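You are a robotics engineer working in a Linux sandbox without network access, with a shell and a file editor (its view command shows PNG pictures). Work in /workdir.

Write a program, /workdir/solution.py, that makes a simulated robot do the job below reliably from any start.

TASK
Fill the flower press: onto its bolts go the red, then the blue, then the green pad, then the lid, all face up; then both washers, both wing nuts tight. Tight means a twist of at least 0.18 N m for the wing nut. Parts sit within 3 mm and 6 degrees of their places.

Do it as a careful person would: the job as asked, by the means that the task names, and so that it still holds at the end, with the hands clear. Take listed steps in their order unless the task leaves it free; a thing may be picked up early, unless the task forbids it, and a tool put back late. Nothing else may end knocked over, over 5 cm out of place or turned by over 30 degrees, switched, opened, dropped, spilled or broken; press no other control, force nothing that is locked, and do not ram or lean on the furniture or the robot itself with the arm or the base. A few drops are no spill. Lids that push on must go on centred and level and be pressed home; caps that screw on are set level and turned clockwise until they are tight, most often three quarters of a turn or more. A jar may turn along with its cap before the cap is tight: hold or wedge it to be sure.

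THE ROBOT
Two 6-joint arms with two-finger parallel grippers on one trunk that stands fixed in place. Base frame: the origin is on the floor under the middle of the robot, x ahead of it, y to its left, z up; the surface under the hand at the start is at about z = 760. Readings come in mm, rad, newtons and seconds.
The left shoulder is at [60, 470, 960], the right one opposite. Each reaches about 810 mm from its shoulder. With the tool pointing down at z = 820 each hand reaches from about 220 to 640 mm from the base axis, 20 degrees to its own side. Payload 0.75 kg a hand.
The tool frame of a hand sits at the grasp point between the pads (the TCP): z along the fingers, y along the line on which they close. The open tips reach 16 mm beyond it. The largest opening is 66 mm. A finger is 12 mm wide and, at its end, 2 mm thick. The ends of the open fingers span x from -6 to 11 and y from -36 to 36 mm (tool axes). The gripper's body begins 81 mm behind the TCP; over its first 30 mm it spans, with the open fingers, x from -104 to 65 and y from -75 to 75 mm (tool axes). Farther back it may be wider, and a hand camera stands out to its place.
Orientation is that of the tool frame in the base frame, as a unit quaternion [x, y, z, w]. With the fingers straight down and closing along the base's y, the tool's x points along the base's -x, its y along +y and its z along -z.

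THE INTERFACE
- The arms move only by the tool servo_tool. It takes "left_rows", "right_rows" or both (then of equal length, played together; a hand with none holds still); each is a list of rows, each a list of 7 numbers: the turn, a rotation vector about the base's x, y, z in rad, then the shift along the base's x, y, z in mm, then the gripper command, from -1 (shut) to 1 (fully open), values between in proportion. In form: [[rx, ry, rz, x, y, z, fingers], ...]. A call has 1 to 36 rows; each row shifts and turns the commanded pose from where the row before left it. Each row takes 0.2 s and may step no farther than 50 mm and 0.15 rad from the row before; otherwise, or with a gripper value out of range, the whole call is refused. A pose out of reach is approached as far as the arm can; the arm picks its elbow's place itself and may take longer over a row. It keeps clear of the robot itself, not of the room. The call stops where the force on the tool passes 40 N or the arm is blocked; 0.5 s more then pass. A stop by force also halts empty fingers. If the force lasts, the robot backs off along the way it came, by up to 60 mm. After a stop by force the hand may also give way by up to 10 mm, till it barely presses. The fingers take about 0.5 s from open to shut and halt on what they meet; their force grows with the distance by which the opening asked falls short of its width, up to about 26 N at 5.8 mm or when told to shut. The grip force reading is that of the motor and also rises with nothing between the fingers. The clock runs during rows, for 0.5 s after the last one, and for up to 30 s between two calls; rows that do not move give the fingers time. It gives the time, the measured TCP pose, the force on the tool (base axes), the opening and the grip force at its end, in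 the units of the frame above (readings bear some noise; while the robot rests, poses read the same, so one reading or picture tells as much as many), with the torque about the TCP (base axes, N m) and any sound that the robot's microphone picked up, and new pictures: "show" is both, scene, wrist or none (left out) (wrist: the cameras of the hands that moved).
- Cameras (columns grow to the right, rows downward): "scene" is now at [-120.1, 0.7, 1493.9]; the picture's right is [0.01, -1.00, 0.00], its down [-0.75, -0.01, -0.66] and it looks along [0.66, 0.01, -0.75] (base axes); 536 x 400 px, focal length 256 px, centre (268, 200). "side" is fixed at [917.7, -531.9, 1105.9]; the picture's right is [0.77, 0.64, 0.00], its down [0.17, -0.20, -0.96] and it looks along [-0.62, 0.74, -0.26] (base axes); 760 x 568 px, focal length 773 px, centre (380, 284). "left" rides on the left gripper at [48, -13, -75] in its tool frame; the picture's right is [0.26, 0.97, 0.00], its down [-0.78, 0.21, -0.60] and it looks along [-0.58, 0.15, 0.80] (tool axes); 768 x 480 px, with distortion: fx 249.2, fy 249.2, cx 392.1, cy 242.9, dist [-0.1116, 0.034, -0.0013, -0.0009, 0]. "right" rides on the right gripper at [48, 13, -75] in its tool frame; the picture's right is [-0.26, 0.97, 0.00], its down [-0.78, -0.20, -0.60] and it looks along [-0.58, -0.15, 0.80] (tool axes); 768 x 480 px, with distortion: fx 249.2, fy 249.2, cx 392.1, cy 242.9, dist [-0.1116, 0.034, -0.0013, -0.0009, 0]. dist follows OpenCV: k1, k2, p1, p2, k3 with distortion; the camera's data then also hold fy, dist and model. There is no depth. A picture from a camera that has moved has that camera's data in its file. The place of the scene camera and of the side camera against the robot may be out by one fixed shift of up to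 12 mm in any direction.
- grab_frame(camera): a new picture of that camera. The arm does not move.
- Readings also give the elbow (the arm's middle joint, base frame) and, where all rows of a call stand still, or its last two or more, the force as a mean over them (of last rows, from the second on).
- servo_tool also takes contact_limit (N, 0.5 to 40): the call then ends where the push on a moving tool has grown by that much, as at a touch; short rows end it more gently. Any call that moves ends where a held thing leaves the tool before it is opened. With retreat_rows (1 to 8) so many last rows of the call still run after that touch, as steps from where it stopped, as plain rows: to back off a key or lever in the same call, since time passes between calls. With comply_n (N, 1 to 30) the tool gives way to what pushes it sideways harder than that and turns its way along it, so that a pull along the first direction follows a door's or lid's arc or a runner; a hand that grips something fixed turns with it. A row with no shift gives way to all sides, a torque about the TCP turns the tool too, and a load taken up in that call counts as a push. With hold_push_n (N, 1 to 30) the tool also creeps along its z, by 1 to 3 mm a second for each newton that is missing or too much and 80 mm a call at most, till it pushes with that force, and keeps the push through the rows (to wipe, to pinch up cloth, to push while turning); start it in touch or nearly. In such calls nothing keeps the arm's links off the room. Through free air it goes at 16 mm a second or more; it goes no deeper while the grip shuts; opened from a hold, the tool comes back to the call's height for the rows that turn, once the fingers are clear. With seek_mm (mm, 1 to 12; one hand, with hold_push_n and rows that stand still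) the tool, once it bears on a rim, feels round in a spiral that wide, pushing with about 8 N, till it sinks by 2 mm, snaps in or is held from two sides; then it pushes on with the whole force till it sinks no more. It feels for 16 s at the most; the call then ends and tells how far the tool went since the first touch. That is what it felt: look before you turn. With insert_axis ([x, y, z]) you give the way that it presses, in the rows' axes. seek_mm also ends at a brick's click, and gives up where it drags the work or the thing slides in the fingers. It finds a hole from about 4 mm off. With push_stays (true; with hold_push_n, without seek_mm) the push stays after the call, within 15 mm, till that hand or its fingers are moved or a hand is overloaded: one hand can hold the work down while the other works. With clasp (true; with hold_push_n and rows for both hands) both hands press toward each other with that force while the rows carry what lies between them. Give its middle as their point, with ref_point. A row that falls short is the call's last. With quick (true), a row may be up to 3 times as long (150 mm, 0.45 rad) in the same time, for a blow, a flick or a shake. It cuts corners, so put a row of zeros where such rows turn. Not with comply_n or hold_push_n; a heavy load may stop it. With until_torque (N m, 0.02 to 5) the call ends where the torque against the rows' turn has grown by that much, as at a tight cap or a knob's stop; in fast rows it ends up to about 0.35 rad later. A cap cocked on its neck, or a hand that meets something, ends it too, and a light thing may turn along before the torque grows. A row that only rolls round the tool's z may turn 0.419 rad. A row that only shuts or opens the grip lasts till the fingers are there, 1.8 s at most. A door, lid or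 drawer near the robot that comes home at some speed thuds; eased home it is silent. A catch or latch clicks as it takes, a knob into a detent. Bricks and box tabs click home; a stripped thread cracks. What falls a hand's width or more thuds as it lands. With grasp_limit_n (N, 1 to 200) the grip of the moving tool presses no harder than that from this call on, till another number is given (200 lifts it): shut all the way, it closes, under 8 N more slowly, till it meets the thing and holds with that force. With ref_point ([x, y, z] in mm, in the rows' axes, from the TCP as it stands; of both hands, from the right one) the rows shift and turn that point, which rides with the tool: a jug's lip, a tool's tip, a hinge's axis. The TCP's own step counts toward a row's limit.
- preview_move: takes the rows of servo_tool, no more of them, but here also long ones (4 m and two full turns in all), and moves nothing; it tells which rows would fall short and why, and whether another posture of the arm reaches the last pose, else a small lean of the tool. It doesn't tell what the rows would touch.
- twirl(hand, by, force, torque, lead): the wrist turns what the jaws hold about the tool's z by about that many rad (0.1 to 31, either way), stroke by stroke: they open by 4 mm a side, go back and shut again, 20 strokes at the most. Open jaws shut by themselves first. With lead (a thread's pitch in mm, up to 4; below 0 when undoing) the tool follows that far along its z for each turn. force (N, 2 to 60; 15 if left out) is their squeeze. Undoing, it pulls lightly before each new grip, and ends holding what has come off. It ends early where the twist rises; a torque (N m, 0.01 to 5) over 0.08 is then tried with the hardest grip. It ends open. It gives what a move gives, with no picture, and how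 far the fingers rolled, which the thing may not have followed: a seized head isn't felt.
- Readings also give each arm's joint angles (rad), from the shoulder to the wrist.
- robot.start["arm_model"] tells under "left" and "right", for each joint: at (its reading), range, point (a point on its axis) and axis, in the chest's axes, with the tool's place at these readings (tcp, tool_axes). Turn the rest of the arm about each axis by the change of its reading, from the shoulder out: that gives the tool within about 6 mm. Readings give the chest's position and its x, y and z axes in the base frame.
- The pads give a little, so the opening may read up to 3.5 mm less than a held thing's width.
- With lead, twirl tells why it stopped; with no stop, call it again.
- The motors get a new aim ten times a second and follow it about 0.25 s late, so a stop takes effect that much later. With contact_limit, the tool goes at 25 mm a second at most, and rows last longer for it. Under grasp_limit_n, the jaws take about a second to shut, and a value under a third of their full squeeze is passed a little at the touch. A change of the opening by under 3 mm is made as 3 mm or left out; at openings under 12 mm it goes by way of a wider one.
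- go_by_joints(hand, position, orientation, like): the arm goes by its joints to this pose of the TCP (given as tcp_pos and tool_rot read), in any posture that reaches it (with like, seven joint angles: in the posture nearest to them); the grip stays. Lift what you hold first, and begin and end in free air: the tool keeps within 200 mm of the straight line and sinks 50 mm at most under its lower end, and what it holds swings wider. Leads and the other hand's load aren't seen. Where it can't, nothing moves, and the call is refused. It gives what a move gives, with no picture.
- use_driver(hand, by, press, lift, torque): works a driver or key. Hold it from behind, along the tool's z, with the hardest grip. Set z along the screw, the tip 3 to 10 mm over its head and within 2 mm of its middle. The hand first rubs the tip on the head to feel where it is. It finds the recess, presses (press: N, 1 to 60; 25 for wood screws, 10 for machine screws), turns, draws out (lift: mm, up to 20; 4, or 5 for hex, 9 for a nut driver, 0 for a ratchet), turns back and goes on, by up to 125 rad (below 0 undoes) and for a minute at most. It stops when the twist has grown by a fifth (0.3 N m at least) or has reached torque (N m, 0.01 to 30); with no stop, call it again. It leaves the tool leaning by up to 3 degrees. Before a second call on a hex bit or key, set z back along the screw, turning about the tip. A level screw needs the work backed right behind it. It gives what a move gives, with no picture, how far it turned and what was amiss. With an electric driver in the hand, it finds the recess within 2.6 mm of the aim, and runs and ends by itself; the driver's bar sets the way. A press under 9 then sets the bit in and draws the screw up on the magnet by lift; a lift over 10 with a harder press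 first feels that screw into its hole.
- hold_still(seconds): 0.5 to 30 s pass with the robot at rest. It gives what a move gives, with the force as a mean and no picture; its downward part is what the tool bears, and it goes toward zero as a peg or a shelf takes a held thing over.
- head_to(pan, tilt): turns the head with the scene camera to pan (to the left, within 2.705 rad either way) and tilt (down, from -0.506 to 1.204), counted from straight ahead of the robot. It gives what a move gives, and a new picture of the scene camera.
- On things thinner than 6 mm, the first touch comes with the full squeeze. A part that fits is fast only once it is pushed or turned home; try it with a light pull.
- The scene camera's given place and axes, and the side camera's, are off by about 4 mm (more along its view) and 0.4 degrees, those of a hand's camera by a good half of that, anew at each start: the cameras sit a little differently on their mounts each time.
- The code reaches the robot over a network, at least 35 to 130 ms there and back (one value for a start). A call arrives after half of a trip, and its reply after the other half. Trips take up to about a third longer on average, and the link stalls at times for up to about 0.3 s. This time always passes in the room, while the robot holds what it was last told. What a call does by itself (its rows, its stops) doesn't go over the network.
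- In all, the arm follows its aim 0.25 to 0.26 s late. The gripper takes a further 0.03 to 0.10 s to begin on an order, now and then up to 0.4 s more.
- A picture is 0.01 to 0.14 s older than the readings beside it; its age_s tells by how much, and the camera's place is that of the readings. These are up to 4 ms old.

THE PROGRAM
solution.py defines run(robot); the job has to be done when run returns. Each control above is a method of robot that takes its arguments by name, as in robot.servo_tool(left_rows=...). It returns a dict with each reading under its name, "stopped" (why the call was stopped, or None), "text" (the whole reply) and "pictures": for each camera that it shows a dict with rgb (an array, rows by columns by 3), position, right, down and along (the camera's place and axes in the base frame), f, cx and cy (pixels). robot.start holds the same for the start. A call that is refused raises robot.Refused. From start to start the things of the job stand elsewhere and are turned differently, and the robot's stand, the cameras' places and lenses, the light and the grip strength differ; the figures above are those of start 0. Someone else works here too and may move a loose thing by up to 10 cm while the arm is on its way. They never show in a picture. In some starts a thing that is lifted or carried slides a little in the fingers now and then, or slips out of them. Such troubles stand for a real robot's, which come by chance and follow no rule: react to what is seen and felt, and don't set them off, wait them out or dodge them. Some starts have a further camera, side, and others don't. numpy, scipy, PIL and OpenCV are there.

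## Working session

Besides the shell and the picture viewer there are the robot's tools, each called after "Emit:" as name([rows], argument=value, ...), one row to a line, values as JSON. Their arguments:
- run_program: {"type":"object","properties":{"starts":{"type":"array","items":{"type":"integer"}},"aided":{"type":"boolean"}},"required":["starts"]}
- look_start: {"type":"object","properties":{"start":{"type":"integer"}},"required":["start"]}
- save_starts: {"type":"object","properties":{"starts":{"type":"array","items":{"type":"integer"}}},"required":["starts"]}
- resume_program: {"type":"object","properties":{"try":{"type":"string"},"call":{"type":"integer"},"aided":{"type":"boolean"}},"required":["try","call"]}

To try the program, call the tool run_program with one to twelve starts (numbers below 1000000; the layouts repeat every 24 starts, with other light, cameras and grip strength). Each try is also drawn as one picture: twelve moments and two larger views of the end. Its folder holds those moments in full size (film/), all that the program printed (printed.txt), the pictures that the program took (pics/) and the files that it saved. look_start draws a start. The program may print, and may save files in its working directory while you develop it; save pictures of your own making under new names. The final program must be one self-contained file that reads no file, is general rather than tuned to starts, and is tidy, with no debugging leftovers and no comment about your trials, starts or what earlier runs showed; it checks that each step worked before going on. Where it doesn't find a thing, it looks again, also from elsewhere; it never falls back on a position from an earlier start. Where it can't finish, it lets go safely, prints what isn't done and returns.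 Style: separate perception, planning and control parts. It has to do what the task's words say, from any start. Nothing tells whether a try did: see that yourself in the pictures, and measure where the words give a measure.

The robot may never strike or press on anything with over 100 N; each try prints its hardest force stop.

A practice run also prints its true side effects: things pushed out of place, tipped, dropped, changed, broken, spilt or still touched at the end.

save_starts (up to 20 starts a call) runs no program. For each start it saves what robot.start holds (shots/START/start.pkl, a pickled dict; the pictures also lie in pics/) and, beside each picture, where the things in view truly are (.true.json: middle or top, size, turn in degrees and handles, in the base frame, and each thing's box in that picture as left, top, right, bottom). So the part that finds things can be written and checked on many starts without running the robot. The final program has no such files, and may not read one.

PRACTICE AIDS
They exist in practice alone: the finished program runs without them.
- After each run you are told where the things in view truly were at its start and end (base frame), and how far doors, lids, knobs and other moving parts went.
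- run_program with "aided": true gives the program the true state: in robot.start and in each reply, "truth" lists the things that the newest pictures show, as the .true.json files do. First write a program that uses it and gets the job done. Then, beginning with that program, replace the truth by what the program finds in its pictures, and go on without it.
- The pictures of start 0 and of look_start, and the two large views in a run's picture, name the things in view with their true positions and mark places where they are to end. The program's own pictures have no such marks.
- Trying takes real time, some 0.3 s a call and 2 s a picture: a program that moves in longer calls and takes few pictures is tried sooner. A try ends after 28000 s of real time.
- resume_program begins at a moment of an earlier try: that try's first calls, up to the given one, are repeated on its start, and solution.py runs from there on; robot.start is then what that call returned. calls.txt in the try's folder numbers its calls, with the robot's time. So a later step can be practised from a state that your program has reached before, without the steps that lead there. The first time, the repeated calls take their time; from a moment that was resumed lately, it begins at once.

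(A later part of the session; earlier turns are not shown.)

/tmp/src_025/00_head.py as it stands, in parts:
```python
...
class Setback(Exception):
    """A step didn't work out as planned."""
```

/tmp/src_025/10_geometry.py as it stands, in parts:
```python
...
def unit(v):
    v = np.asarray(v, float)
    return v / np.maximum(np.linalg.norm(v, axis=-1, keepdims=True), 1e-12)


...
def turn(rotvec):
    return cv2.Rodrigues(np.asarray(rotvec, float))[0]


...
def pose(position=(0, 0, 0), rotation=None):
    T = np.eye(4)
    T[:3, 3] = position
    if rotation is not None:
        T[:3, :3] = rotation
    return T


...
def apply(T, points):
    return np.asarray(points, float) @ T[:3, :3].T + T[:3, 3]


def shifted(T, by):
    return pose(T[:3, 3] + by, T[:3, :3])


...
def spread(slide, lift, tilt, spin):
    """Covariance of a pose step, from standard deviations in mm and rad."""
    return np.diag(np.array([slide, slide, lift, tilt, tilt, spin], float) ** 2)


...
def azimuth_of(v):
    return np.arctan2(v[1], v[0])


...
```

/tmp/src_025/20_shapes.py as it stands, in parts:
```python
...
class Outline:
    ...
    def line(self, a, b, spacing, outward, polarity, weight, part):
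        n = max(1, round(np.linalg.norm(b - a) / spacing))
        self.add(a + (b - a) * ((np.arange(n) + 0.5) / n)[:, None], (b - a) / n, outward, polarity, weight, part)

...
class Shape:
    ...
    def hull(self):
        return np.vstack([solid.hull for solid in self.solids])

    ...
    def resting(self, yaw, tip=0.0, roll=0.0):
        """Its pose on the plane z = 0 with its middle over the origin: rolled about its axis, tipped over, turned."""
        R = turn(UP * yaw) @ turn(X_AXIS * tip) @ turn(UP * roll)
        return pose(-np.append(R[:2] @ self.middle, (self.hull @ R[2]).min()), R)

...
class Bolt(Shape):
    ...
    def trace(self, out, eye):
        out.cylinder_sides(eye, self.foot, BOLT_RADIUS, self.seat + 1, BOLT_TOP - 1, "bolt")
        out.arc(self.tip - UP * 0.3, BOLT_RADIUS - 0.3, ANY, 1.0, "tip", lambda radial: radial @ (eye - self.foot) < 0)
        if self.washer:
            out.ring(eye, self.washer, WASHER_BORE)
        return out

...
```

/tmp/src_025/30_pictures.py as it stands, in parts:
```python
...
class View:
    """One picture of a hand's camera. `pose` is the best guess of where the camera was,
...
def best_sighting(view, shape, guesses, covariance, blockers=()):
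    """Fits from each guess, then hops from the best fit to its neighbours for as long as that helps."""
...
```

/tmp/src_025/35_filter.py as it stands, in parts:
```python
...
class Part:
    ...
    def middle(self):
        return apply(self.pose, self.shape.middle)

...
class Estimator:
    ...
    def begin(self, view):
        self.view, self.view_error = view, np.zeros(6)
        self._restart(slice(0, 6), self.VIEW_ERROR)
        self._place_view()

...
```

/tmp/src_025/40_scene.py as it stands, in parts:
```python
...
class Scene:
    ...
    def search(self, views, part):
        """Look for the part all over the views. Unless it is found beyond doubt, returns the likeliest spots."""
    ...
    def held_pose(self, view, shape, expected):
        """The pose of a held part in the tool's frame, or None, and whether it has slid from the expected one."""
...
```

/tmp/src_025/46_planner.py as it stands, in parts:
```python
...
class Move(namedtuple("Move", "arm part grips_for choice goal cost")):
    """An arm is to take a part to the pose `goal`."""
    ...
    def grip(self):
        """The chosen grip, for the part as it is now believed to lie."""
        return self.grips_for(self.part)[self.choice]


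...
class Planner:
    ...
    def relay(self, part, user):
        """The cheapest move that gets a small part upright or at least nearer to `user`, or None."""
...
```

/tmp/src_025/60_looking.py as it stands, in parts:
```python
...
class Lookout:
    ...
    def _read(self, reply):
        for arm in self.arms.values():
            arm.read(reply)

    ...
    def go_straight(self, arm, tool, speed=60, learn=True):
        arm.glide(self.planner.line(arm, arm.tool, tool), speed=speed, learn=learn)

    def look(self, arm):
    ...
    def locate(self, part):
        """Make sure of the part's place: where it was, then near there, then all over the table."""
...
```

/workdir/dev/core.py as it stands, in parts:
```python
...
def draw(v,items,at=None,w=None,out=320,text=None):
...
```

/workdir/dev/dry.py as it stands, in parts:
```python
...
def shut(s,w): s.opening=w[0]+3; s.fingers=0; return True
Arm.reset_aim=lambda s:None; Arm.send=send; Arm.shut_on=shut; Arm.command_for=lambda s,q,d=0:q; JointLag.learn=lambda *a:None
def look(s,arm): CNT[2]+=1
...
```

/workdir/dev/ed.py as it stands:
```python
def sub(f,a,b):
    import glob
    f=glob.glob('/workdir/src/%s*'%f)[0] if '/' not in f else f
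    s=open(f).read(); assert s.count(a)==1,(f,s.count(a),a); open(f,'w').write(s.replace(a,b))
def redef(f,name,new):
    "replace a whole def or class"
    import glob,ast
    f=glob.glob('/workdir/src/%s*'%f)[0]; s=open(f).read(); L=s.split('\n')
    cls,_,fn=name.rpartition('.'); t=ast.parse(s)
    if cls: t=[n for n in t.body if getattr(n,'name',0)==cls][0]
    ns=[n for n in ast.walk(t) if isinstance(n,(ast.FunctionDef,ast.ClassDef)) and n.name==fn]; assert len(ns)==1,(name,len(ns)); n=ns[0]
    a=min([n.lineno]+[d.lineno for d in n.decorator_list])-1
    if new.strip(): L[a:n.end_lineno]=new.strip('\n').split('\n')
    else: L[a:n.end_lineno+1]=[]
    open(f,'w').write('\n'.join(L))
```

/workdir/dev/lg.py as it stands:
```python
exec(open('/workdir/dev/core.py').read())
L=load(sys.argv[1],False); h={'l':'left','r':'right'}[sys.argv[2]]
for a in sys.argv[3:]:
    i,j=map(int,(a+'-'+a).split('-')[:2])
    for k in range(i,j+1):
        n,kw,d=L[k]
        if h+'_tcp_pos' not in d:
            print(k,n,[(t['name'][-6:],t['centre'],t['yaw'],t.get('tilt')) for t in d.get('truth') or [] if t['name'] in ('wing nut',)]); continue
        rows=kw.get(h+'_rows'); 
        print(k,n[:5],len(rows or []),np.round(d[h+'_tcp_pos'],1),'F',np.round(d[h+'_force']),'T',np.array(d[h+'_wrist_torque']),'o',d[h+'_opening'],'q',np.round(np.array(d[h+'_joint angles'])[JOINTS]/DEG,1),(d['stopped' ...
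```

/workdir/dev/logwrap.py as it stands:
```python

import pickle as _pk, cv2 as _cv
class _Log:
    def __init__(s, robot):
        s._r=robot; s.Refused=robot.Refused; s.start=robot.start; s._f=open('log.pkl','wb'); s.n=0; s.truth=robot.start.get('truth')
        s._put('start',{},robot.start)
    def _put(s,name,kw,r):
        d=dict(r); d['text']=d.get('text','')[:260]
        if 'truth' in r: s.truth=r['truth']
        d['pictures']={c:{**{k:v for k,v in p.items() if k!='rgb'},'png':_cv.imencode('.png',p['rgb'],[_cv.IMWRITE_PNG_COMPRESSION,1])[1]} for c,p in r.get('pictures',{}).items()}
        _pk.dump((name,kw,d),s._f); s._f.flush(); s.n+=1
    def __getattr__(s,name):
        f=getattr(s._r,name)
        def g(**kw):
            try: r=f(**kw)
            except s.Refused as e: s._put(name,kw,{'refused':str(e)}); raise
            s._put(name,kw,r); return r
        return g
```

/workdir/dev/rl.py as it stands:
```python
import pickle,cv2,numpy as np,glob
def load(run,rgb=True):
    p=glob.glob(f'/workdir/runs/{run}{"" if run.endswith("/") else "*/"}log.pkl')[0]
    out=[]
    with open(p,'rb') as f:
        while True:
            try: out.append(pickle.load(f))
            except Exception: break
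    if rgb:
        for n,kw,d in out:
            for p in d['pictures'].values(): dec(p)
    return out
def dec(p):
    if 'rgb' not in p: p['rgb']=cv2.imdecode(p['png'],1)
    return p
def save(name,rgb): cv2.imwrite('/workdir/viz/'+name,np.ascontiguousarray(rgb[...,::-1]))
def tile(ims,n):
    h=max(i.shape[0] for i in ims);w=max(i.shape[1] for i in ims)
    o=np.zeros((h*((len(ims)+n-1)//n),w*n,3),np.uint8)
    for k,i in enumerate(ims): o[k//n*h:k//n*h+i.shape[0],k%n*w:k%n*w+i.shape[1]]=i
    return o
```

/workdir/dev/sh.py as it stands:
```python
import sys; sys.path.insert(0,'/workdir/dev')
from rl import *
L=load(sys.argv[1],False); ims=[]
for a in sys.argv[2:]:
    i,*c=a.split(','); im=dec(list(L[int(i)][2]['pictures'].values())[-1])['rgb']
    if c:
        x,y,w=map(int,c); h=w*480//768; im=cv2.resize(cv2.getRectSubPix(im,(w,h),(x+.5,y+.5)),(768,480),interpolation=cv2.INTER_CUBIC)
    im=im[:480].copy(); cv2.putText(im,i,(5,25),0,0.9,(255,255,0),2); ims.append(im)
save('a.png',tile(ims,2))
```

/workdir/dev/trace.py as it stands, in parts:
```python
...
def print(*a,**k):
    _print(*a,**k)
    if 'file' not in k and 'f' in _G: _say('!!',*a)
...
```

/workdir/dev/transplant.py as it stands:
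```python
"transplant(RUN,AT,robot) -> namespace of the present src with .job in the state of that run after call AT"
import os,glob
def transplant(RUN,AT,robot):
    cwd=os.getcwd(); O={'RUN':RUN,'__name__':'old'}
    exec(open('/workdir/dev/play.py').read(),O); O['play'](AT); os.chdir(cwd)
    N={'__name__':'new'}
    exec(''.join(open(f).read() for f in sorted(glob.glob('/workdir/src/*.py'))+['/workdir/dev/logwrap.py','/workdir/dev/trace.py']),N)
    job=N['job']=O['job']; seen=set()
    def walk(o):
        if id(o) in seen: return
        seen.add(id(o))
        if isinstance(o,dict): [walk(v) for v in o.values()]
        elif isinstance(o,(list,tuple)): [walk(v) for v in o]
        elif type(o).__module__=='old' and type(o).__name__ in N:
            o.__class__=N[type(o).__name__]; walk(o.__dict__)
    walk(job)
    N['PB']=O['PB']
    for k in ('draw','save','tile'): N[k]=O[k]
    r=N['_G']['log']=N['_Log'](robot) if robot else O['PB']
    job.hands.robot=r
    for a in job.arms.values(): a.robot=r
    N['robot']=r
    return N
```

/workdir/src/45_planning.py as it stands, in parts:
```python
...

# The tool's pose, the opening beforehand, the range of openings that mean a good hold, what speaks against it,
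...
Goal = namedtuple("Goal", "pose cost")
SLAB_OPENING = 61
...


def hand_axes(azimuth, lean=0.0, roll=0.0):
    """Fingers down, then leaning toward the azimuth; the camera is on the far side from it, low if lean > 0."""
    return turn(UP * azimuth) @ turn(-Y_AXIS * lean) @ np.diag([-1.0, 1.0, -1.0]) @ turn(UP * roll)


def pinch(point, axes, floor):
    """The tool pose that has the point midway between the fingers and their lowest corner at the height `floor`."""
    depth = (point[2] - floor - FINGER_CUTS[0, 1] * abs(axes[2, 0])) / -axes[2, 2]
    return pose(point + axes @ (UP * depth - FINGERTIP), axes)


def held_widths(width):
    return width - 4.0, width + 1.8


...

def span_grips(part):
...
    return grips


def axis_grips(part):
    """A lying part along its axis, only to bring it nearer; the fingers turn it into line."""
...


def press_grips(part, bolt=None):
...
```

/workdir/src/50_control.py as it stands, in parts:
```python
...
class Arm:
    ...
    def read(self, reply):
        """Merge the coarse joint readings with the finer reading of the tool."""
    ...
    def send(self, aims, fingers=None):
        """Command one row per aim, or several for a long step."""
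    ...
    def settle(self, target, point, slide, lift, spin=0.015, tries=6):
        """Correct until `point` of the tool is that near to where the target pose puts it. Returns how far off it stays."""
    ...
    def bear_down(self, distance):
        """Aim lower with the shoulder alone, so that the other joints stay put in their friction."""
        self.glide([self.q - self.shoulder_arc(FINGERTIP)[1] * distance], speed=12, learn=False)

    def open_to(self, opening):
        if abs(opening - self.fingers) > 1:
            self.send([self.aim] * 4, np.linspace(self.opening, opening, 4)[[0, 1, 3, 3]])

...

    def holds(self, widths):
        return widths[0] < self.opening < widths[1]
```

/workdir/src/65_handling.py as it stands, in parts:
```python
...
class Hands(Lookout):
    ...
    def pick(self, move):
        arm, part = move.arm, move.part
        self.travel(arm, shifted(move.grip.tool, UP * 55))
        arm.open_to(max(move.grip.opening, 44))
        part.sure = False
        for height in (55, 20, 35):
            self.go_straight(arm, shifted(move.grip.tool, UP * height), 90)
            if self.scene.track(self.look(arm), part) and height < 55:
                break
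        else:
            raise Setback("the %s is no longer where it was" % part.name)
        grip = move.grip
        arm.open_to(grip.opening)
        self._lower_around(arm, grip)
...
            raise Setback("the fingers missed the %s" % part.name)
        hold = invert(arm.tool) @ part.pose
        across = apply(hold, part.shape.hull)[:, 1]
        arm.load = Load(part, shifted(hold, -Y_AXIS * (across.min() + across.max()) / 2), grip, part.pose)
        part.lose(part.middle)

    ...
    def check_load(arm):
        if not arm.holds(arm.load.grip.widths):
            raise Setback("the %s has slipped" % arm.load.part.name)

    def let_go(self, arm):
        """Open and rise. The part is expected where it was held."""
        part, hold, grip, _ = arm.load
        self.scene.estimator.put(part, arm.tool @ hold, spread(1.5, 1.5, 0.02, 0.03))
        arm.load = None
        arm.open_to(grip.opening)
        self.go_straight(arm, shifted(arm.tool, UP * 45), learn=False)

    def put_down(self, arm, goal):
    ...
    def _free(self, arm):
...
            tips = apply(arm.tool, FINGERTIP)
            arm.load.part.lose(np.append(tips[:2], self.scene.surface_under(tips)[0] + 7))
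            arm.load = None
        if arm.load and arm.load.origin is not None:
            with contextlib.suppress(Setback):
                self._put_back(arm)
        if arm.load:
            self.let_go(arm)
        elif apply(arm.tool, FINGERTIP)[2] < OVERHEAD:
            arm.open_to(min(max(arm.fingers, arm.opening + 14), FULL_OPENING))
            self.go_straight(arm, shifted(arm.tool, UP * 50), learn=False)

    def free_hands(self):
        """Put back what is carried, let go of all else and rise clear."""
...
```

```bash
cd /workdir; cp -r src /tmp/src_025; cat > /tmp/e1.py <<'EOF'
exec(open('/workdir/dev/ed.py').read())
sub('45','''# The tool's pose, the opening beforehand, the range of openings that mean a good hold, what speaks against it,
# and how much farther down to aim so that the fingertips bear on the table.
Grip = namedtuple("Grip", "tool opening widths cost bear", defaults=[0.0])''','''# The tool's pose, the opening beforehand, the range of openings that mean a good hold, what speaks against it,
# how much farther down to aim so that the fingertips bear on the table, and the opening to ask for.
Grip = namedtuple("Grip", "tool opening widths cost bear shut", defaults=[0.0, 0.0])''')
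redef('45','lying_grips','')
redef('45','span_grips','''
def span_grips(part):
    """A lying part, lightly, where it is widest, so that leaning the hand over sets it upright.
    Where a nut has one wing down, the hand tilts with it and brings the low corner of a finger to that wing."""
    shape, T, grips = part.shape, part.pose, []
    waist, low = apply(T, shape.waist), apply(T, shape.hull)[:, 2].min()
    level = unit(np.cross(UP, T[:3, 2]))
    span = T[:3, 0] * np.sign(T[:3, 0] @ level) if isinstance(shape, Nut) else level
    height = waist[2] - low - abs(span[2]) * shape.size / 2
    for azimuth, lean in itertools.product((-90, 90), LYING_LEANS):
        axes = turn(0.8 * np.cross(level, span)) @ hand_axes(azimuth_of(level) + azimuth * DEG, lean * DEG)
        tool = pinch(waist + axes[:, 0] * axes[2, 0] * max(8 - height, 0), axes, low + 1.2 + abs(axes[2, 1]) * shape.size / 2)
        grips.append(Grip(tool, round(shape.size + 11), held_widths(shape.size), (lean / 45) ** 2, 4.0, shape.size - 4.5))
    return grips
''')
redef('45','axis_grips','''
def axis_grips(part):
    """A lying part along its axis, only to bring it nearer; the fingers turn it into line."""
    shape, T = part.shape, part.pose
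    length, low = shape.hull[:, 2].max(), apply(T, shape.hull)[:, 2].min()
    return [Grip(pinch(apply(T, UP * length / 2), hand_axes(azimuth_of(T[:3, 2]) + (side + askew) * DEG, lean * DEG), low + 1.2),
                 round(length + 24), (shape.height - 4, length + 8), (lean / 45) ** 2 + (askew / 20) ** 2)
            for side in (-90, 90) for askew in (0, -12, 12, -24, 24) for lean in LYING_LEANS]
''')
sub('45','SLAB_OPENING = 61\n','SLAB_OPENING = 61\nLYING_LEANS = *range(-35, 46, 5), 48, 51\n')
redef('50','Arm.shut_on','''
    def shut_on(self, grip):
        """Shut gently, then squeeze. Returns whether the opening has come to rest where the grip expects it."""
        self.send([self.aim] * 6, np.append(np.linspace(self.opening, grip.widths[0], 5)[1:], [grip.shut] * 2))
        return self.holds(grip.widths)
''')
sub('65','if not arm.shut_on(grip.widths):\n            raise Setback("the fingers missed the %s"','if not arm.shut_on(grip):\n            raise Setback("the fingers missed the %s"')
sub('65','not arm.shut_on(grip.widths):','not arm.shut_on(grip):')
sub('65','if arm.load and arm.opening < 1:','if arm.load and arm.opening < arm.fingers + 1:')
EOF
python3 /tmp/e1.py; cat > solution.py <<'EOF'
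exec(open('/workdir/dev/transplant.py').read())
EXP='''
hands=job.hands; arm=job.arms['left']; arm.fingers=48; nut=job.scene.nuts[0]
def show(tag):
    r=robot.hold_still(seconds=0.5); v=hands.look(arm); h,s=job.scene.held_pose(v,nut.shape,arm.load.hold)
    print(robot.n-1,tag,'open',arm.opening,r['left_gripper_force'],'F',arm.force,h is not None and apply(h,[(17,0,12.4),(-17,0,12.4)]).ravel(),[(t['centre'],t['yaw'],t.get('tilt')) for t in robot.truth if t['name']=='wing nut' and t['centre'][1]>100])
try:
    hands.go_straight(arm,shifted(arm.tool,UP*40),60)
    move=job.planner.relay(nut,arm); print(nut.pose)
    hands.pick(move); show('shut')
    hands.go_straight(arm,shifted(arm.tool,UP*40),100); show('lift')
    for i in range(2):
        robot.hold_still(seconds=10); show('wait')
    hands.put_down(arm,move.goal); hands.look(arm); print([t for t in robot.truth if t['name']=='wing nut'])
except Setback as e: print(e)
'''
def run(robot):
    exec(EXP,transplant('025_start42',355,robot))
EOF
```

```text
(no output)
```

Emit:
resume_program(try="025_start42", call=355, aided=true)

```text
start 42: the program ran to its end; ended at 791 s after 35 calls; force stops 0; side effects: none; picture: runs/029_start42/film.png
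truly, at the start (base frame, mm): flower press base middle [448.0, 72.0, 794.0], turned -78.0 degrees; poppy pad middle [282.0, -65.0, 777.0], turned -89.0 degrees; cornflower pad middle [357.0, 150.0, 777.0], turned -89.0 degrees; blotter pad middle [279.0, 149.0, 777.0], turned -89.0 degrees; flower press lid middle [360.0, -64.0, 779.0], turned -89.0 degrees; thick washer middle [445.0, 199.0, 763.0], turned -75.0 degrees; thick washer middle [401.0, -199.0, 763.0], turned 13.0 degrees; wing nut middle [591.0, 13.0, 766.0], turned 155.0 degrees; wing nut middle [446.0, -96.0, 766.0], turned -15.0 degrees; drying board middle [319.0, 42.0, 766.0], turned -89.0 degrees
truly, at the end (base frame, mm): flower press base middle [448.0, 72.0, 794.0], turned -78.0 degrees; poppy pad middle [448.0, 71.0, 778.0], turned -77.0 degrees; cornflower pad middle [449.0, 71.0, 787.0], turned 102.0 degrees; blotter pad middle [448.0, 72.0, 796.0], turned 102.0 degrees; flower press lid middle [448.0, 73.0, 807.0], turned -78.0 degrees; thick washer middle [433.0, 144.0, 816.0], turned -33.0 degrees; thick washer middle [463.0, 0.0, 816.0], turned 85.0 degrees; wing nut middle [449.0, 218.0, 766.0], turned 143.0 degrees; wing nut middle [446.0, -96.0, 766.0], turned -15.0 degrees; drying board middle [319.0, 42.0, 766.0], turned -89.0 degrees; sketch block middle [775.0, 140.0, 764.0], turned -95.0 degrees; round brush middle [564.0, -525.0, 775.0], turned 90.0 degrees; large paper block middle [755.0, -65.0, 765.0], turned -87.0 degrees
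[[ -0.85   0.23   0.48 452.95]
 [  0.46  -0.13   0.88 208.21]
 [  0.26   0.96  -0.   768.22]
 [  0.     0.     0.     1.  ]]
   1     0 pick left wing nut (452.9 208.2 768.2 y151.2 t90.0) span_grips c1.1 lean -34/45 goal (457.7 217.2 761.1 y-30.0 t10.0)
   6   730  _follow -> wing nut Nut 0.45 n32 d[-0.46 -0.04 -0.2  -0.18  0.06  1.16]
   9   733  _follow -> wing nut Nut 0.45 n47 d[0.31 0.23 0.78 0.1  0.41 0.73]
  17   733  _lower_around -> miss [-0.5   0.04 -0.74 -0.21  0.17  0.14]
  18   733  shut_on -> True 30.7
  21   749 held_pose -> [ 2.32 -0.02  0.37 -1.72  2.04  6.75] False
21 shut open 30.2 2.0 F [-1.   1.7  1.2] [  0.51  15.44  15.32   3.45 -18.34  17.9 ] [([450.0, 219.0, 767.0], 140.0, 99)]
  25   753 held_pose -> None
25 lift open 29.6 0.1 F [ 3.2 -1.  -0.5] False [([449.0, 218.0, 766.0], 143.0, 90)]
  29   766 held_pose -> None
29 wait open 29.6 0.1 F [ 1.8 -0.2 -0.2] False [([449.0, 218.0, 766.0], 143.0, 90)]
  33   780 held_pose -> None
33 wait open 29.6 0.1 F [ 0.1  0.  -0.4] False [([449.0, 218.0, 766.0], 143.0, 90)]
the wing nut has slipped
```

```bash
cd /workdir; export OMP_NUM_THREADS=1 OPENBLAS_NUM_THREADS=1; sed -n '/^ 329/,/^ 356/p' runs/025_start42/trace.txt | cut -c1-160; grep -A8 "^ 343" runs/025_start42/trace.txt | head -8 | cut -c1-160; cat > /tmp/a1.py <<'EOF'
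exec(open('/workdir/dev/transplant.py').read())
N=transplant('025_start42',355,None)
exec('''
import sys; sys.path.insert(0,'/workdir/dev')
from rl import load,dec
arm=job.arms['left']; nut=job.scene.nuts[0]; views=[]
for run,ids in (('025_start42/',None),('029_start42/',[6,9]),('026_start42/',[2])):
    L=load(run,False)
    for i in ids or [i for i in range(333,355) if L[i][0]=='grab_frame']:
        arm.read(L[i-1][2]); v=View(dec(L[i][2]['pictures']['left'])['rgb'],job.hands.cameras['left'],arm.q,arm.opening); job.scene.estimator.begin(v); views.append(v)
ims=[]
for roll in (-15,-8,0,8,15):
    T=shifted(nut.shape.resting(151.2*DEG,np.pi/2,roll*DEG),np.append(nut.middle[:2],760))
    S=[best_sighting(v,nut.shape,[T],spread(2,2,0.003,0.05)) for v in views]
    print(roll,np.array([s.support for s in S]))
    if roll in(-15,0,15): ims+=[draw(v,[(nut.shape,s.pose,(255,0,0))],nut.middle,45,250,str(roll)) for v,s in list(zip(views,S))[:3]+list(zip(views,S))[-3:]]
save('a.png',tile(ims,6))
''',N)
EOF
python3 /tmp/a1.py
```

```text
 343   671 _accept -> wing nut True 0.55 (452.3 208.2 767.2 y150.8 t89.6)
 343   671 pick left wing nut (452.3 208.2 767.2 y150.8 t89.6) span_grips c1.0 lean -35/45 goal (457.0 217.4 761.1 y0.0 t10.0)
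 348   681  _follow -> wing nut Nut 0.45 n35 d[ 0.71 -0.47  0.31 -0.3  -0.08  0.53]
 351   684  _follow -> wing nut Nut 0.51 n49 d[ 0.15  0.68  1.12 -0.19  0.21  0.48]
 355   690  _lower_around -> miss [ 0.06  0.06  0.52 -0.24  0.04  0.19]
 356   691  shut_on -> True 32.2
 357   692 !! Setback in 'stand the wing nuts up': stopped in row 3 (left hand): the held thing left the tool; the commanded pose is now the measured one
 359   697 inspect wing nut [458.56 216.61 767.  ]
-15 [0.52 0.46 0.37 0.44 0.41 0.41 0.36 0.43]
-8 [0.51 0.41 0.43 0.49 0.48 0.4  0.43 0.48]
0 [0.51 0.41 0.44 0.43 0.47 0.51 0.51 0.51]
8 [0.59 0.46 0.52 0.47 0.5  0.54 0.54 0.53]
15 [0.62 0.55 0.58 0.46 0.51 0.5  0.46 0.57]
```

View /workdir/viz/a.png

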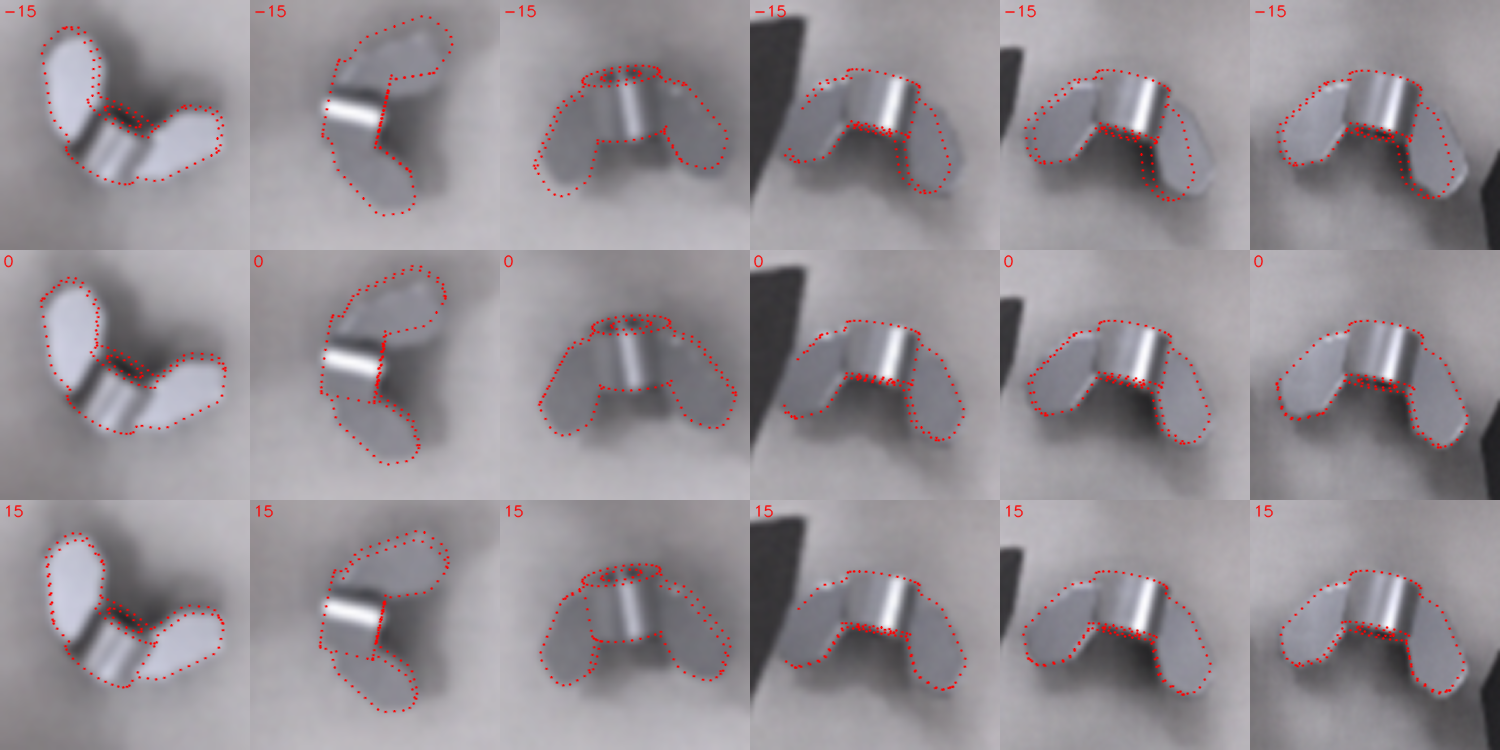

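```bash
cd /workdir; python3 dev/lg.py 029_start42/ l 11-19; python3 dev/sh.py 029_start42/ 21,385,205,200 9,385,225,200
```

```text
11 servo 5 [455.4 232.3 776.3] F [-1.  1. -0.] T [ 0.01  0.02 -0.02] o 45.0 q [18.5 49.1 76.1 31.  77.3 67.7] 
12 servo 4 [455.6 232.4 776.3] F [-0. -0. -0.] T [0.01 0.03 0.02] o 45.0 q [18.5 49.1 76.1 30.9 77.3 68. ] 
13 servo 4 [455.7 232.4 776.4] F [-0. -1. -0.] T [ 0.01  0.   -0.02] o 45.0 q [18.5 49.1 76.1 30.9 77.3 68. ] 
14 servo 4 [455.6 232.9 776.4] F [-2. -1. -0.] T [-0.05 -0.06  0.01] o 45.0 q [18.5 49.1 76.1 30.8 77.3 68. ] 
15 servo 4 [455.7 232.9 776.4] F [-3.  1.  1.] T [-0.05 -0.02  0.02] o 45.0 q [18.5 49.1 76.  30.6 77.3 68.1] 
16 servo 4 [455.8 232.9 776.4] F [-0. -0.  1.] T [-0.08 -0.03  0.03] o 45.0 q [18.6 49.1 76.  30.5 77.3 68.2] 
17 servo 5 [455.9 232.9 776.4] F [-3.  1.  1.] T [-0.04 -0.05 -0.01] o 44.7 q [18.6 49.1 75.9 30.5 77.3 68.1] 
18 servo 6 [456.  233.5 776.4] F [-3.  1.  2.] T [-0.05 -0.06  0.05] o 30.7 q [18.5 49.1 75.9 30.4 77.4 68.1] 
19 hold_ 0 [456.  233.5 776.5] F [-1.  1.  2.] T [-0.03 -0.07  0.05] o 30.4 q [18.5 49.1 75.9 30.4 77.4 68.1] 
```

View /workdir/viz/a.png

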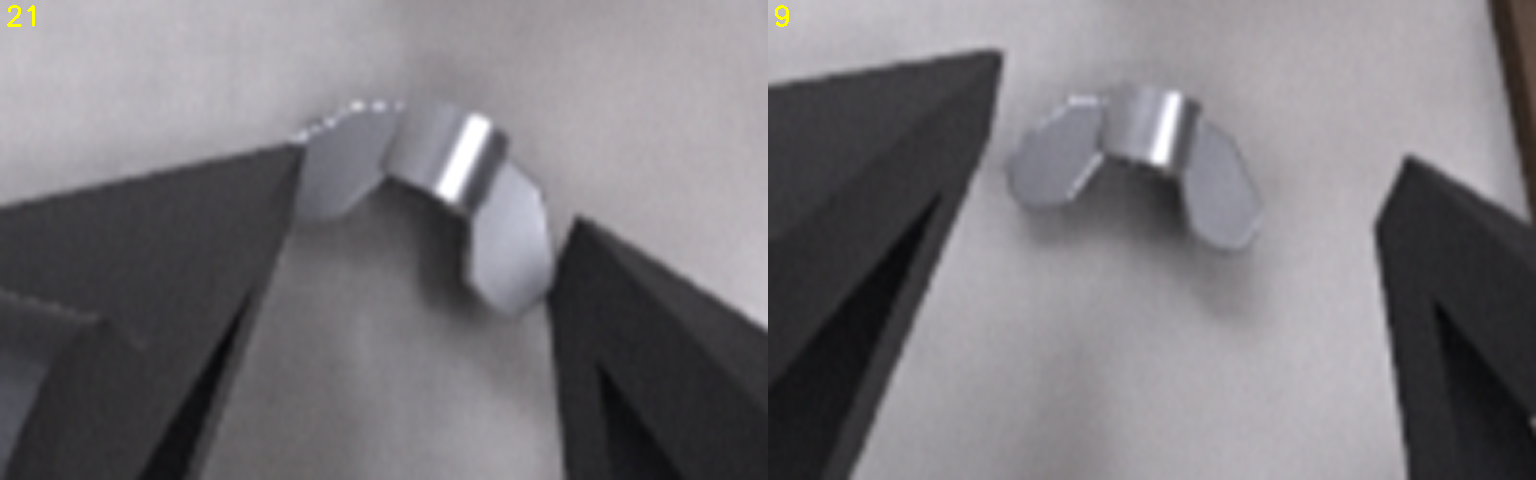

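```bash
cd /workdir; cat > solution.py <<'EOF'
exec(open('/workdir/dev/transplant.py').read())
EXP='''
hands=job.hands; arm=job.arms['left']; arm.fingers=48; nut=job.scene.nuts[0]
def show(tag):
    v=hands.look(arm)
    S=[best_sighting(v,nut.shape,[shifted(nut.shape.resting(151.2*DEG,np.pi/2,roll*DEG),np.append(nut.middle[:2],761.7))],spread(2,1,0.003,0.05)).support for roll in (-15,-8,0,8,15)]
    print(robot.n-1,tag,'open',arm.opening,'F',arm.force,arm.tool[:3,3],np.array(S),[(t['centre'],t['yaw'],t.get('tilt'),t.get('size')) for t in robot.truth if t['name']=='wing nut' and t['centre'][1]>100])
try:
    T=arm.tool; show('start')
    side=-unit(nut.pose[:3,0]*[1,1,0])*np.sign(-nut.pose[2,0])
    ahead=unit(T[:3,0]*[1,1,0])
    over=shifted(T,UP*16+side*1.2+ahead*3)
    hands.go_straight(arm,over,40); arm.open_to(21); arm.settle(over,FINGERTIP,0.8,1.5); show('over')
    arm.bear_down(12); show('pressed')
    arm.bear_down(-14); show('lifted')
    robot.hold_still(seconds=10); show('wait')
except Setback as e: print(e)
'''
def run(robot):
    exec(EXP,transplant('025_start42',355,robot))
EOF
```

```text
(no output)
```

Emit:
resume_program(try="025_start42", call=355, aided=true)

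```text
start 42: the program ran to its end; ended at 748 s after 15 calls; force stops 0; side effects: none; picture: runs/030_start42/film.png
truly, at the start (base frame, mm): flower press base middle [448.0, 72.0, 794.0], turned -78.0 degrees; poppy pad middle [282.0, -65.0, 777.0], turned -89.0 degrees; cornflower pad middle [357.0, 150.0, 777.0], turned -89.0 degrees; blotter pad middle [279.0, 149.0, 777.0], turned -89.0 degrees; flower press lid middle [360.0, -64.0, 779.0], turned -89.0 degrees; thick washer middle [445.0, 199.0, 763.0], turned -75.0 degrees; thick washer middle [401.0, -199.0, 763.0], turned 13.0 degrees; wing nut middle [591.0, 13.0, 766.0], turned 155.0 degrees; wing nut middle [446.0, -96.0, 766.0], turned -15.0 degrees; drying board middle [319.0, 42.0, 766.0], turned -89.0 degrees
truly, at the end (base frame, mm): flower press base middle [448.0, 72.0, 794.0], turned -78.0 degrees; poppy pad middle [448.0, 71.0, 778.0], turned -77.0 degrees; cornflower pad middle [449.0, 71.0, 787.0], turned 102.0 degrees; blotter pad middle [448.0, 72.0, 796.0], turned 102.0 degrees; flower press lid middle [448.0, 73.0, 807.0], turned -78.0 degrees; thick washer middle [433.0, 144.0, 816.0], turned -33.0 degrees; thick washer middle [463.0, 0.0, 816.0], turned 85.0 degrees; wing nut middle [450.0, 222.0, 766.0], turned 152.0 degrees; wing nut middle [446.0, -96.0, 766.0], turned -15.0 degrees; drying board middle [319.0, 42.0, 766.0], turned -89.0 degrees; sketch block middle [775.0, 140.0, 764.0], turned -95.0 degrees; round brush middle [564.0, -525.0, 775.0], turned 90.0 degrees; large paper block middle [755.0, -65.0, 765.0], turned -87.0 degrees
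2 start open 48.1 F [ 0.4 -0.3  0.4] [463.9  227.37 776.86] [0.42 0.47 0.5  0.54 0.52] [([450.0, 222.0, 766.0], 152.0, 90, [34.0, 13.0, 18.0])]
6 over open 21.1 F [-0.7 -0.2  0. ] [460.97 225.08 791.96] [0.44 0.47 0.57 0.55 0.58] [([450.0, 222.0, 766.0], 152.0, 90, [34.0, 13.0, 18.0])]
9 pressed open 21.1 F [-1.2  1.2  1.2] [458.75 225.67 784.52] [0.49 0.56 0.53 0.5  0.54] [([449.0, 223.0, 766.0], 152.0, 92, [34.0, 13.0, 18.0])]
12 lifted open 21.1 F [-0.3  0.6  0.2] [463.77 223.99 797.04] [0.54 0.53 0.54 0.54 0.55] [([450.0, 222.0, 766.0], 152.0, 90, [34.0, 13.0, 18.0])]
15 wait open 21.1 F [ 0.  -0.4 -0.5] [464.5  223.82 798.77] [0.54 0.45 0.48 0.46 0.46] [([450.0, 222.0, 766.0], 152.0, 90, [34.0, 13.0, 18.0])]
```

```bash
cd /workdir; python3 dev/sh.py 030_start42/ 6,385,220,200 9,385,220,200 12,385,220,200 15,385,220,200; python3 - <<'EOF'
import sys; sys.path.insert(0,'/workdir/dev')
from rl import *
L=load('030_start42/',False)
for i in (6,9,12,15): print([t for t in L[i][2]['truth'] if t['name']=='wing nut'][0])
EOF
python3 -c "
import cv2; im=cv2.imread('/workdir/viz/a.png'); cv2.imwrite('/workdir/viz/a.png',cv2.resize(im,None,fx=.65,fy=.65,interpolation=cv2.INTER_AREA))"
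```

```text
{'name': 'wing nut', 'centre': [450.0, 222.0, 766.0], 'size': [34.0, 13.0, 18.0], 'yaw': 152.0, 'tilt': 90, 'foot_top_z': [755.0, 777.0]}
{'name': 'wing nut', 'centre': [449.0, 223.0, 766.0], 'size': [34.0, 13.0, 18.0], 'yaw': 152.0, 'tilt': 92, 'foot_top_z': [759.0, 774.0]}
{'name': 'wing nut', 'centre': [450.0, 222.0, 766.0], 'size': [34.0, 13.0, 18.0], 'yaw': 152.0, 'tilt': 90, 'foot_top_z': [755.0, 777.0]}
{'name': 'wing nut', 'centre': [450.0, 222.0, 766.0], 'size': [34.0, 13.0, 18.0], 'yaw': 152.0, 'tilt': 90, 'foot_top_z': [755.0, 777.0]}
```

View /workdir/viz/a.png

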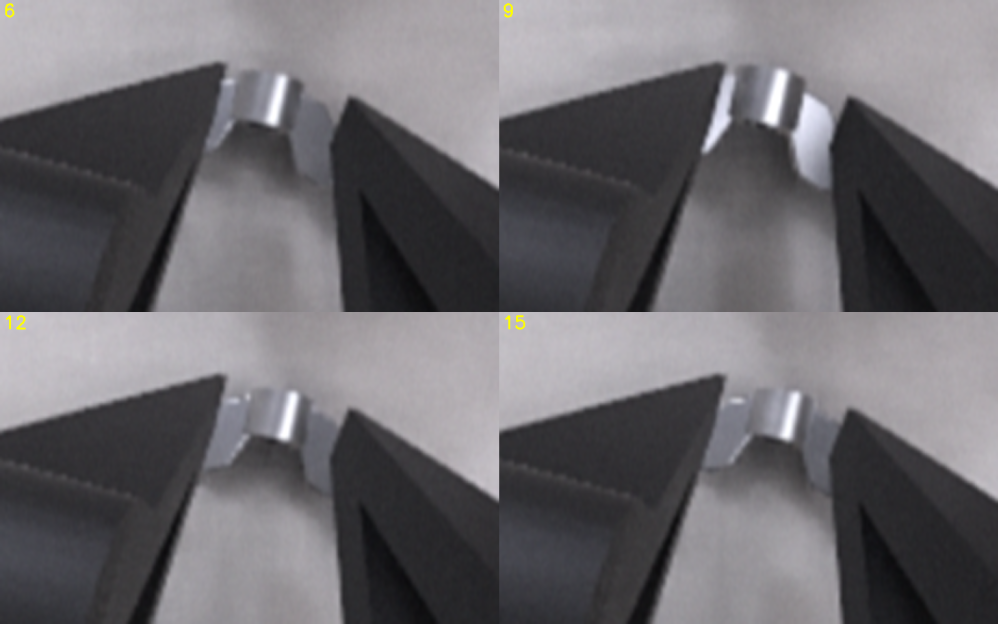

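```bash
cd /workdir; cat > /tmp/a2.py <<'EOF'
import sys,re; sys.path.insert(0,'/workdir/dev')
from rl import *
for s in (25,32,36,37,39,40,42):
    L=load('025_start%d/'%s,False); T=open('/workdir/runs/025_start%d/trace.txt'%s).read().split('\n')
    print(s,'initial',[(t['tilt'],t['foot_top_z'][1]-t['foot_top_z'][0]) for t in L[0][2]['truth'] if t['name']=='wing nut' and 'tilt' in t])
    for k,l in enumerate(T):
        if 'span_grips' in l:
            side=l.split()[3]; xy=np.array(re.search(r'\((\S+) (\S+)',l).groups(),float)
            f=[int(m.split()[0]) for m in T[k+1:k+4] if '_follow' in m][-1]
            t=min((t for t in L[f][2]['truth'] if t['name']=='wing nut'),key=lambda t:np.linalg.norm(t['centre'][:2]-xy))
            j=[int(m.split()[0]) for m in T[k+1:k+6] if '_lower_around' in m][0]
            print('  ',side,re.search(r'lean \S+',l).group(),t['tilt'],t['foot_top_z'][1]-t['foot_top_z'][0],'dz %.1f %.1f'%tuple(np.diff([L[i][2][side+'_tcp_pos'][2] for i in (j-1,j,j+1)])),'open',L[j+1][2][side+'_opening'],[L[i][2].get(side+'_opening') for i in (j+2,j+3)],'SLIP' if any('!!' in m for m in T[k+1:k+7]) else '')
    del L
EOF
python3 /tmp/a2.py
```

```text
25 initial [(90, 22.0), (90, 13.0)]
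   left lean -35/46 90 22.0 dz -0.6 3.4 open 0.0 [14.0, 14.0] SLIP
   left lean -35/46 90 22.0 dz 0.0 -0.2 open 32.4 [32.0, 32.0] 
   right lean -35/45 90 13.0 dz 0.0 0.0 open 32.8 [32.8, 32.8] 
32 initial [(90, 13.0), (0, 18.0)]
   left lean -35/46 90 22.0 dz 0.3 0.0 open 32.1 [32.1, 32.1] 
36 initial [(90, 13.0), (90, 13.0)]
   left lean -10/53 90 13.0 dz -1.8 1.9 open 32.5 [32.5, 32.8] 
   right lean -25/45 90 13.0 dz -0.6 0.1 open 32.5 [32.5, 32.5] 
37 initial [(90, 13.0), (90, 13.0)]
   left lean -35/45 90 22.0 dz -0.5 0.0 open 32.3 [32.2, 32.2] 
   right lean -35/43 90 13.0 dz -0.4 0.3 open 32.6 [32.6, 32.6] 
39 initial [(90, 13.0), (90, 13.0)]
   left lean -35/46 90 22.0 dz -1.0 0.8 open 32.0 [0.0, 13.9] SLIP
   left lean -35/45 90 22.0 dz -0.5 7.1 open 11.2 [24.8, 24.8] SLIP
   left lean 10/10 90 22.0 dz -0.3 0.1 open 32.3 [32.3, 32.3] 
   left lean -35/46 90 22.0 dz -0.1 0.3 open 32.0 [0.0, 13.9] SLIP
   left lean 20/-8 118 20.0 dz -1.0 0.1 open 32.6 [32.6, 32.6] 
   left lean -35/46 90 22.0 dz -1.8 4.1 open 0.0 [13.9, 13.9] SLIP
   left lean -30/49 90 22.0 dz -0.9 0.4 open 32.3 [0.0, 13.9] SLIP
   right lean -35/45 90 13.0 dz -0.4 0.0 open 32.6 [33.0, 33.0] 
   left lean 5/33 118 20.0 dz -0.2 0.4 open 32.6 [32.6, 32.6] 
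   left lean -35/46 90 22.0 dz -0.1 0.0 open 32.3 [32.3, 32.3] 
40 initial [(90, 13.0), (90, 13.0)]
   left lean -35/46 90 13.0 dz 0.0 0.0 open 32.9 [32.9, 32.9] 
   right lean -10/54 90 13.0 dz -0.7 -0.1 open 32.6 [32.6, 32.6] 
42 initial [(90, 13.0), (90, 13.0)]
   left lean 10/-17 118 20.0 dz -0.1 0.0 open 33.0 [33.0, 33.0] 
   left lean -35/45 90 22.0 dz -0.8 0.3 open 32.2 [0.0, 14.0] SLIP
   left lean -35/46 90 22.0 dz 0.1 0.0 open 32.2 [32.2, 32.2] 
   right lean -35/45 90 13.0 dz -0.2 0.1 open 32.5 [32.5, 32.5] 
```

```bash
cd /workdir; cat > solution.py <<'EOF'
exec(open('/workdir/dev/transplant.py').read())
EXP='''
hands=job.hands; arm=job.arms['left']; arm.fingers=48; nut=job.scene.nuts[0]; _say=lambda *a:None
def tru(): return [(t['centre'],t['yaw'],t.get('tilt'),t['foot_top_z'][1]-t['foot_top_z'][0]) for t in robot.truth if t['name']=='wing nut' and t['centre'][1]>100]
def maker(lean,back,roll,shut):
    def grips(part):
        shape,T=part.shape,part.pose
        waist, low = apply(T, shape.waist), apply(T, shape.hull)[:, 2].min()
        level = unit(np.cross(UP, T[:3, 2])); span = T[:3, 0] * np.sign(T[:3, 0] @ level)
        for az in (-90,90):
            axes=turn(roll*np.cross(level, span)) @ hand_axes(azimuth_of(level)+az*DEG,lean*DEG)
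            if axes[:,2]@T[:3,2]<0: break
        ahead=unit(axes[:,0]*[1,1,0])
        corner=np.append(waist[:2],low+1.2+abs(axes[2,1])*20)+ahead*back
        return [Grip(pose(corner-axes@(FINGERTIP-X_AXIS*4.7),axes),42,held_widths(34),0,4.0,shut)]
    return grips
hands.go_straight(arm,shifted(arm.tool,UP*45),60)
for v in [(-35,0.5,0,0),(-35,2.5,0,0),(-35,1,0.25,0),(-12,0,0,0),(-22,0.5,0,0),(-35,-1,0,0),(-35,4.5,0,0)]:
    try:
        hands.locate(nut)
        hands.pick(Move(arm,nut,maker(*v),0,nut.pose,0)); print(v,tru(),'roll %.0f'%(np.arcsin(arm.load.origin[2,0])/DEG),apply(arm.load.hold,[(17,0,12.4),(-17,0,12.4)]).ravel()); T=arm.tool; O=[arm.opening]
        hands.go_straight(arm,shifted(T,UP*8),40,learn=False)
        for i in range(4):
            hands._read(robot.hold_still(seconds=5)); O.append(arm.opening)
        hands.look(arm); print('   ',robot.n-1,O,tru()); hands.check_load(arm)
        hands.go_straight(arm,shifted(T,UP*0.5),20,learn=False); hands.let_go(arm); nut.pose=None; nut.trail=apply(T,FINGERTIP)
    except Setback as e: print(v,str(e)[:60]); hands.free_hands()
'''
def run(robot):
    exec(EXP,transplant('025_start42',355,robot))
EOF
```

```text
(no output)
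```

Emit:
resume_program(try="025_start42", call=355, aided=true)

```text
start 42: the program ran to its end; ended at 1240 s after 251 calls; force stops 0; side effects: none; picture: runs/031_start42/film.png
truly, at the start (base frame, mm): flower press base middle [448.0, 72.0, 794.0], turned -78.0 degrees; poppy pad middle [282.0, -65.0, 777.0], turned -89.0 degrees; cornflower pad middle [357.0, 150.0, 777.0], turned -89.0 degrees; blotter pad middle [279.0, 149.0, 777.0], turned -89.0 degrees; flower press lid middle [360.0, -64.0, 779.0], turned -89.0 degrees; thick washer middle [445.0, 199.0, 763.0], turned -75.0 degrees; thick washer middle [401.0, -199.0, 763.0], turned 13.0 degrees; wing nut middle [591.0, 13.0, 766.0], turned 155.0 degrees; wing nut middle [446.0, -96.0, 766.0], turned -15.0 degrees; drying board middle [319.0, 42.0, 766.0], turned -89.0 degrees
truly, at the end (base frame, mm): flower press base middle [448.0, 72.0, 794.0], turned -78.0 degrees; poppy pad middle [448.0, 71.0, 778.0], turned -77.0 degrees; cornflower pad middle [449.0, 71.0, 787.0], turned 102.0 degrees; blotter pad middle [448.0, 72.0, 796.0], turned 102.0 degrees; flower press lid middle [448.0, 73.0, 807.0], turned -78.0 degrees; thick washer middle [433.0, 144.0, 816.0], turned -33.0 degrees; thick washer middle [463.0, 0.0, 816.0], turned 85.0 degrees; wing nut middle [456.0, 228.0, 766.0], turned 145.0 degrees; wing nut middle [446.0, -96.0, 766.0], turned -15.0 degrees; drying board middle [319.0, 42.0, 766.0], turned -89.0 degrees; sketch block middle [775.0, 140.0, 764.0], turned -95.0 degrees; round brush middle [564.0, -525.0, 775.0], turned 90.0 degrees; large paper block middle [755.0, -65.0, 765.0], turned -87.0 degrees
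(-35, 0.5, 0, 0) [([451.0, 222.0, 766.0], 151.0, 90, 22.0)] roll 15 [  4.07  16.37   7.    -1.41 -16.37  14.37]
    31 [32.0, 32.0, 32.0, 32.0, 32.0] [([451.0, 222.0, 775.0], 151.0, 90, 21.0)]
(-35, 2.5, 0, 0) [([452.0, 221.0, 766.0], 150.0, 90, 22.0)] roll 15 [  0.85  16.39   7.13  -4.32 -16.39  14.51]
    69 [32.5, 32.5, 32.5, 32.5, 32.5] [([453.0, 222.0, 773.0], 150.0, 89, 22.0)]
(-35, 1, 0.25, 0) [([453.0, 221.0, 766.0], 148.0, 90, 22.0)] roll 15 [  1.62  16.63  10.46  -2.37 -16.63  16.29]
    107 [32.8, 32.8, 32.8, 32.8, 32.8] [([455.0, 221.0, 775.0], 148.0, 89, 22.0)]
(-12, 0, 0, 0) [([454.0, 226.0, 766.0], 146.0, 118, 20.0)] roll -0 [ -1.06 -17.    12.88  -0.91  17.    12.82]
    145 [32.8, 32.8, 32.8, 32.8, 32.8] [([456.0, 225.0, 775.0], 146.0, 118, 20.0)]
(-22, 0.5, 0, 0) [([455.0, 226.0, 766.0], 146.0, 118, 20.0)] roll -1 [ -0.85 -17.    13.    -0.58  17.    12.7 ]
    179 [32.8, 32.8, 32.8, 32.8, 32.8] [([455.0, 226.0, 775.0], 146.0, 118, 20.0)]
(-35, -1, 0, 0) [([455.0, 226.0, 766.0], 146.0, 118, 20.0)] roll 0 [  1.12  17.    14.79   1.05 -17.    15.01]
    214 [32.8, 32.8, 32.8, 32.8, 32.8] [([455.0, 227.0, 773.0], 146.0, 118, 20.0)]
(-35, 4.5, 0, 0) [([455.0, 227.0, 766.0], 146.0, 118, 20.0)] roll 0 [ -3.46  17.    11.43  -3.69 -17.    11.59]
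    248 [32.8, 32.8, 32.8, 32.8, 32.8] [([455.0, 227.0, 774.0], 146.0, 118, 20.0)]
```

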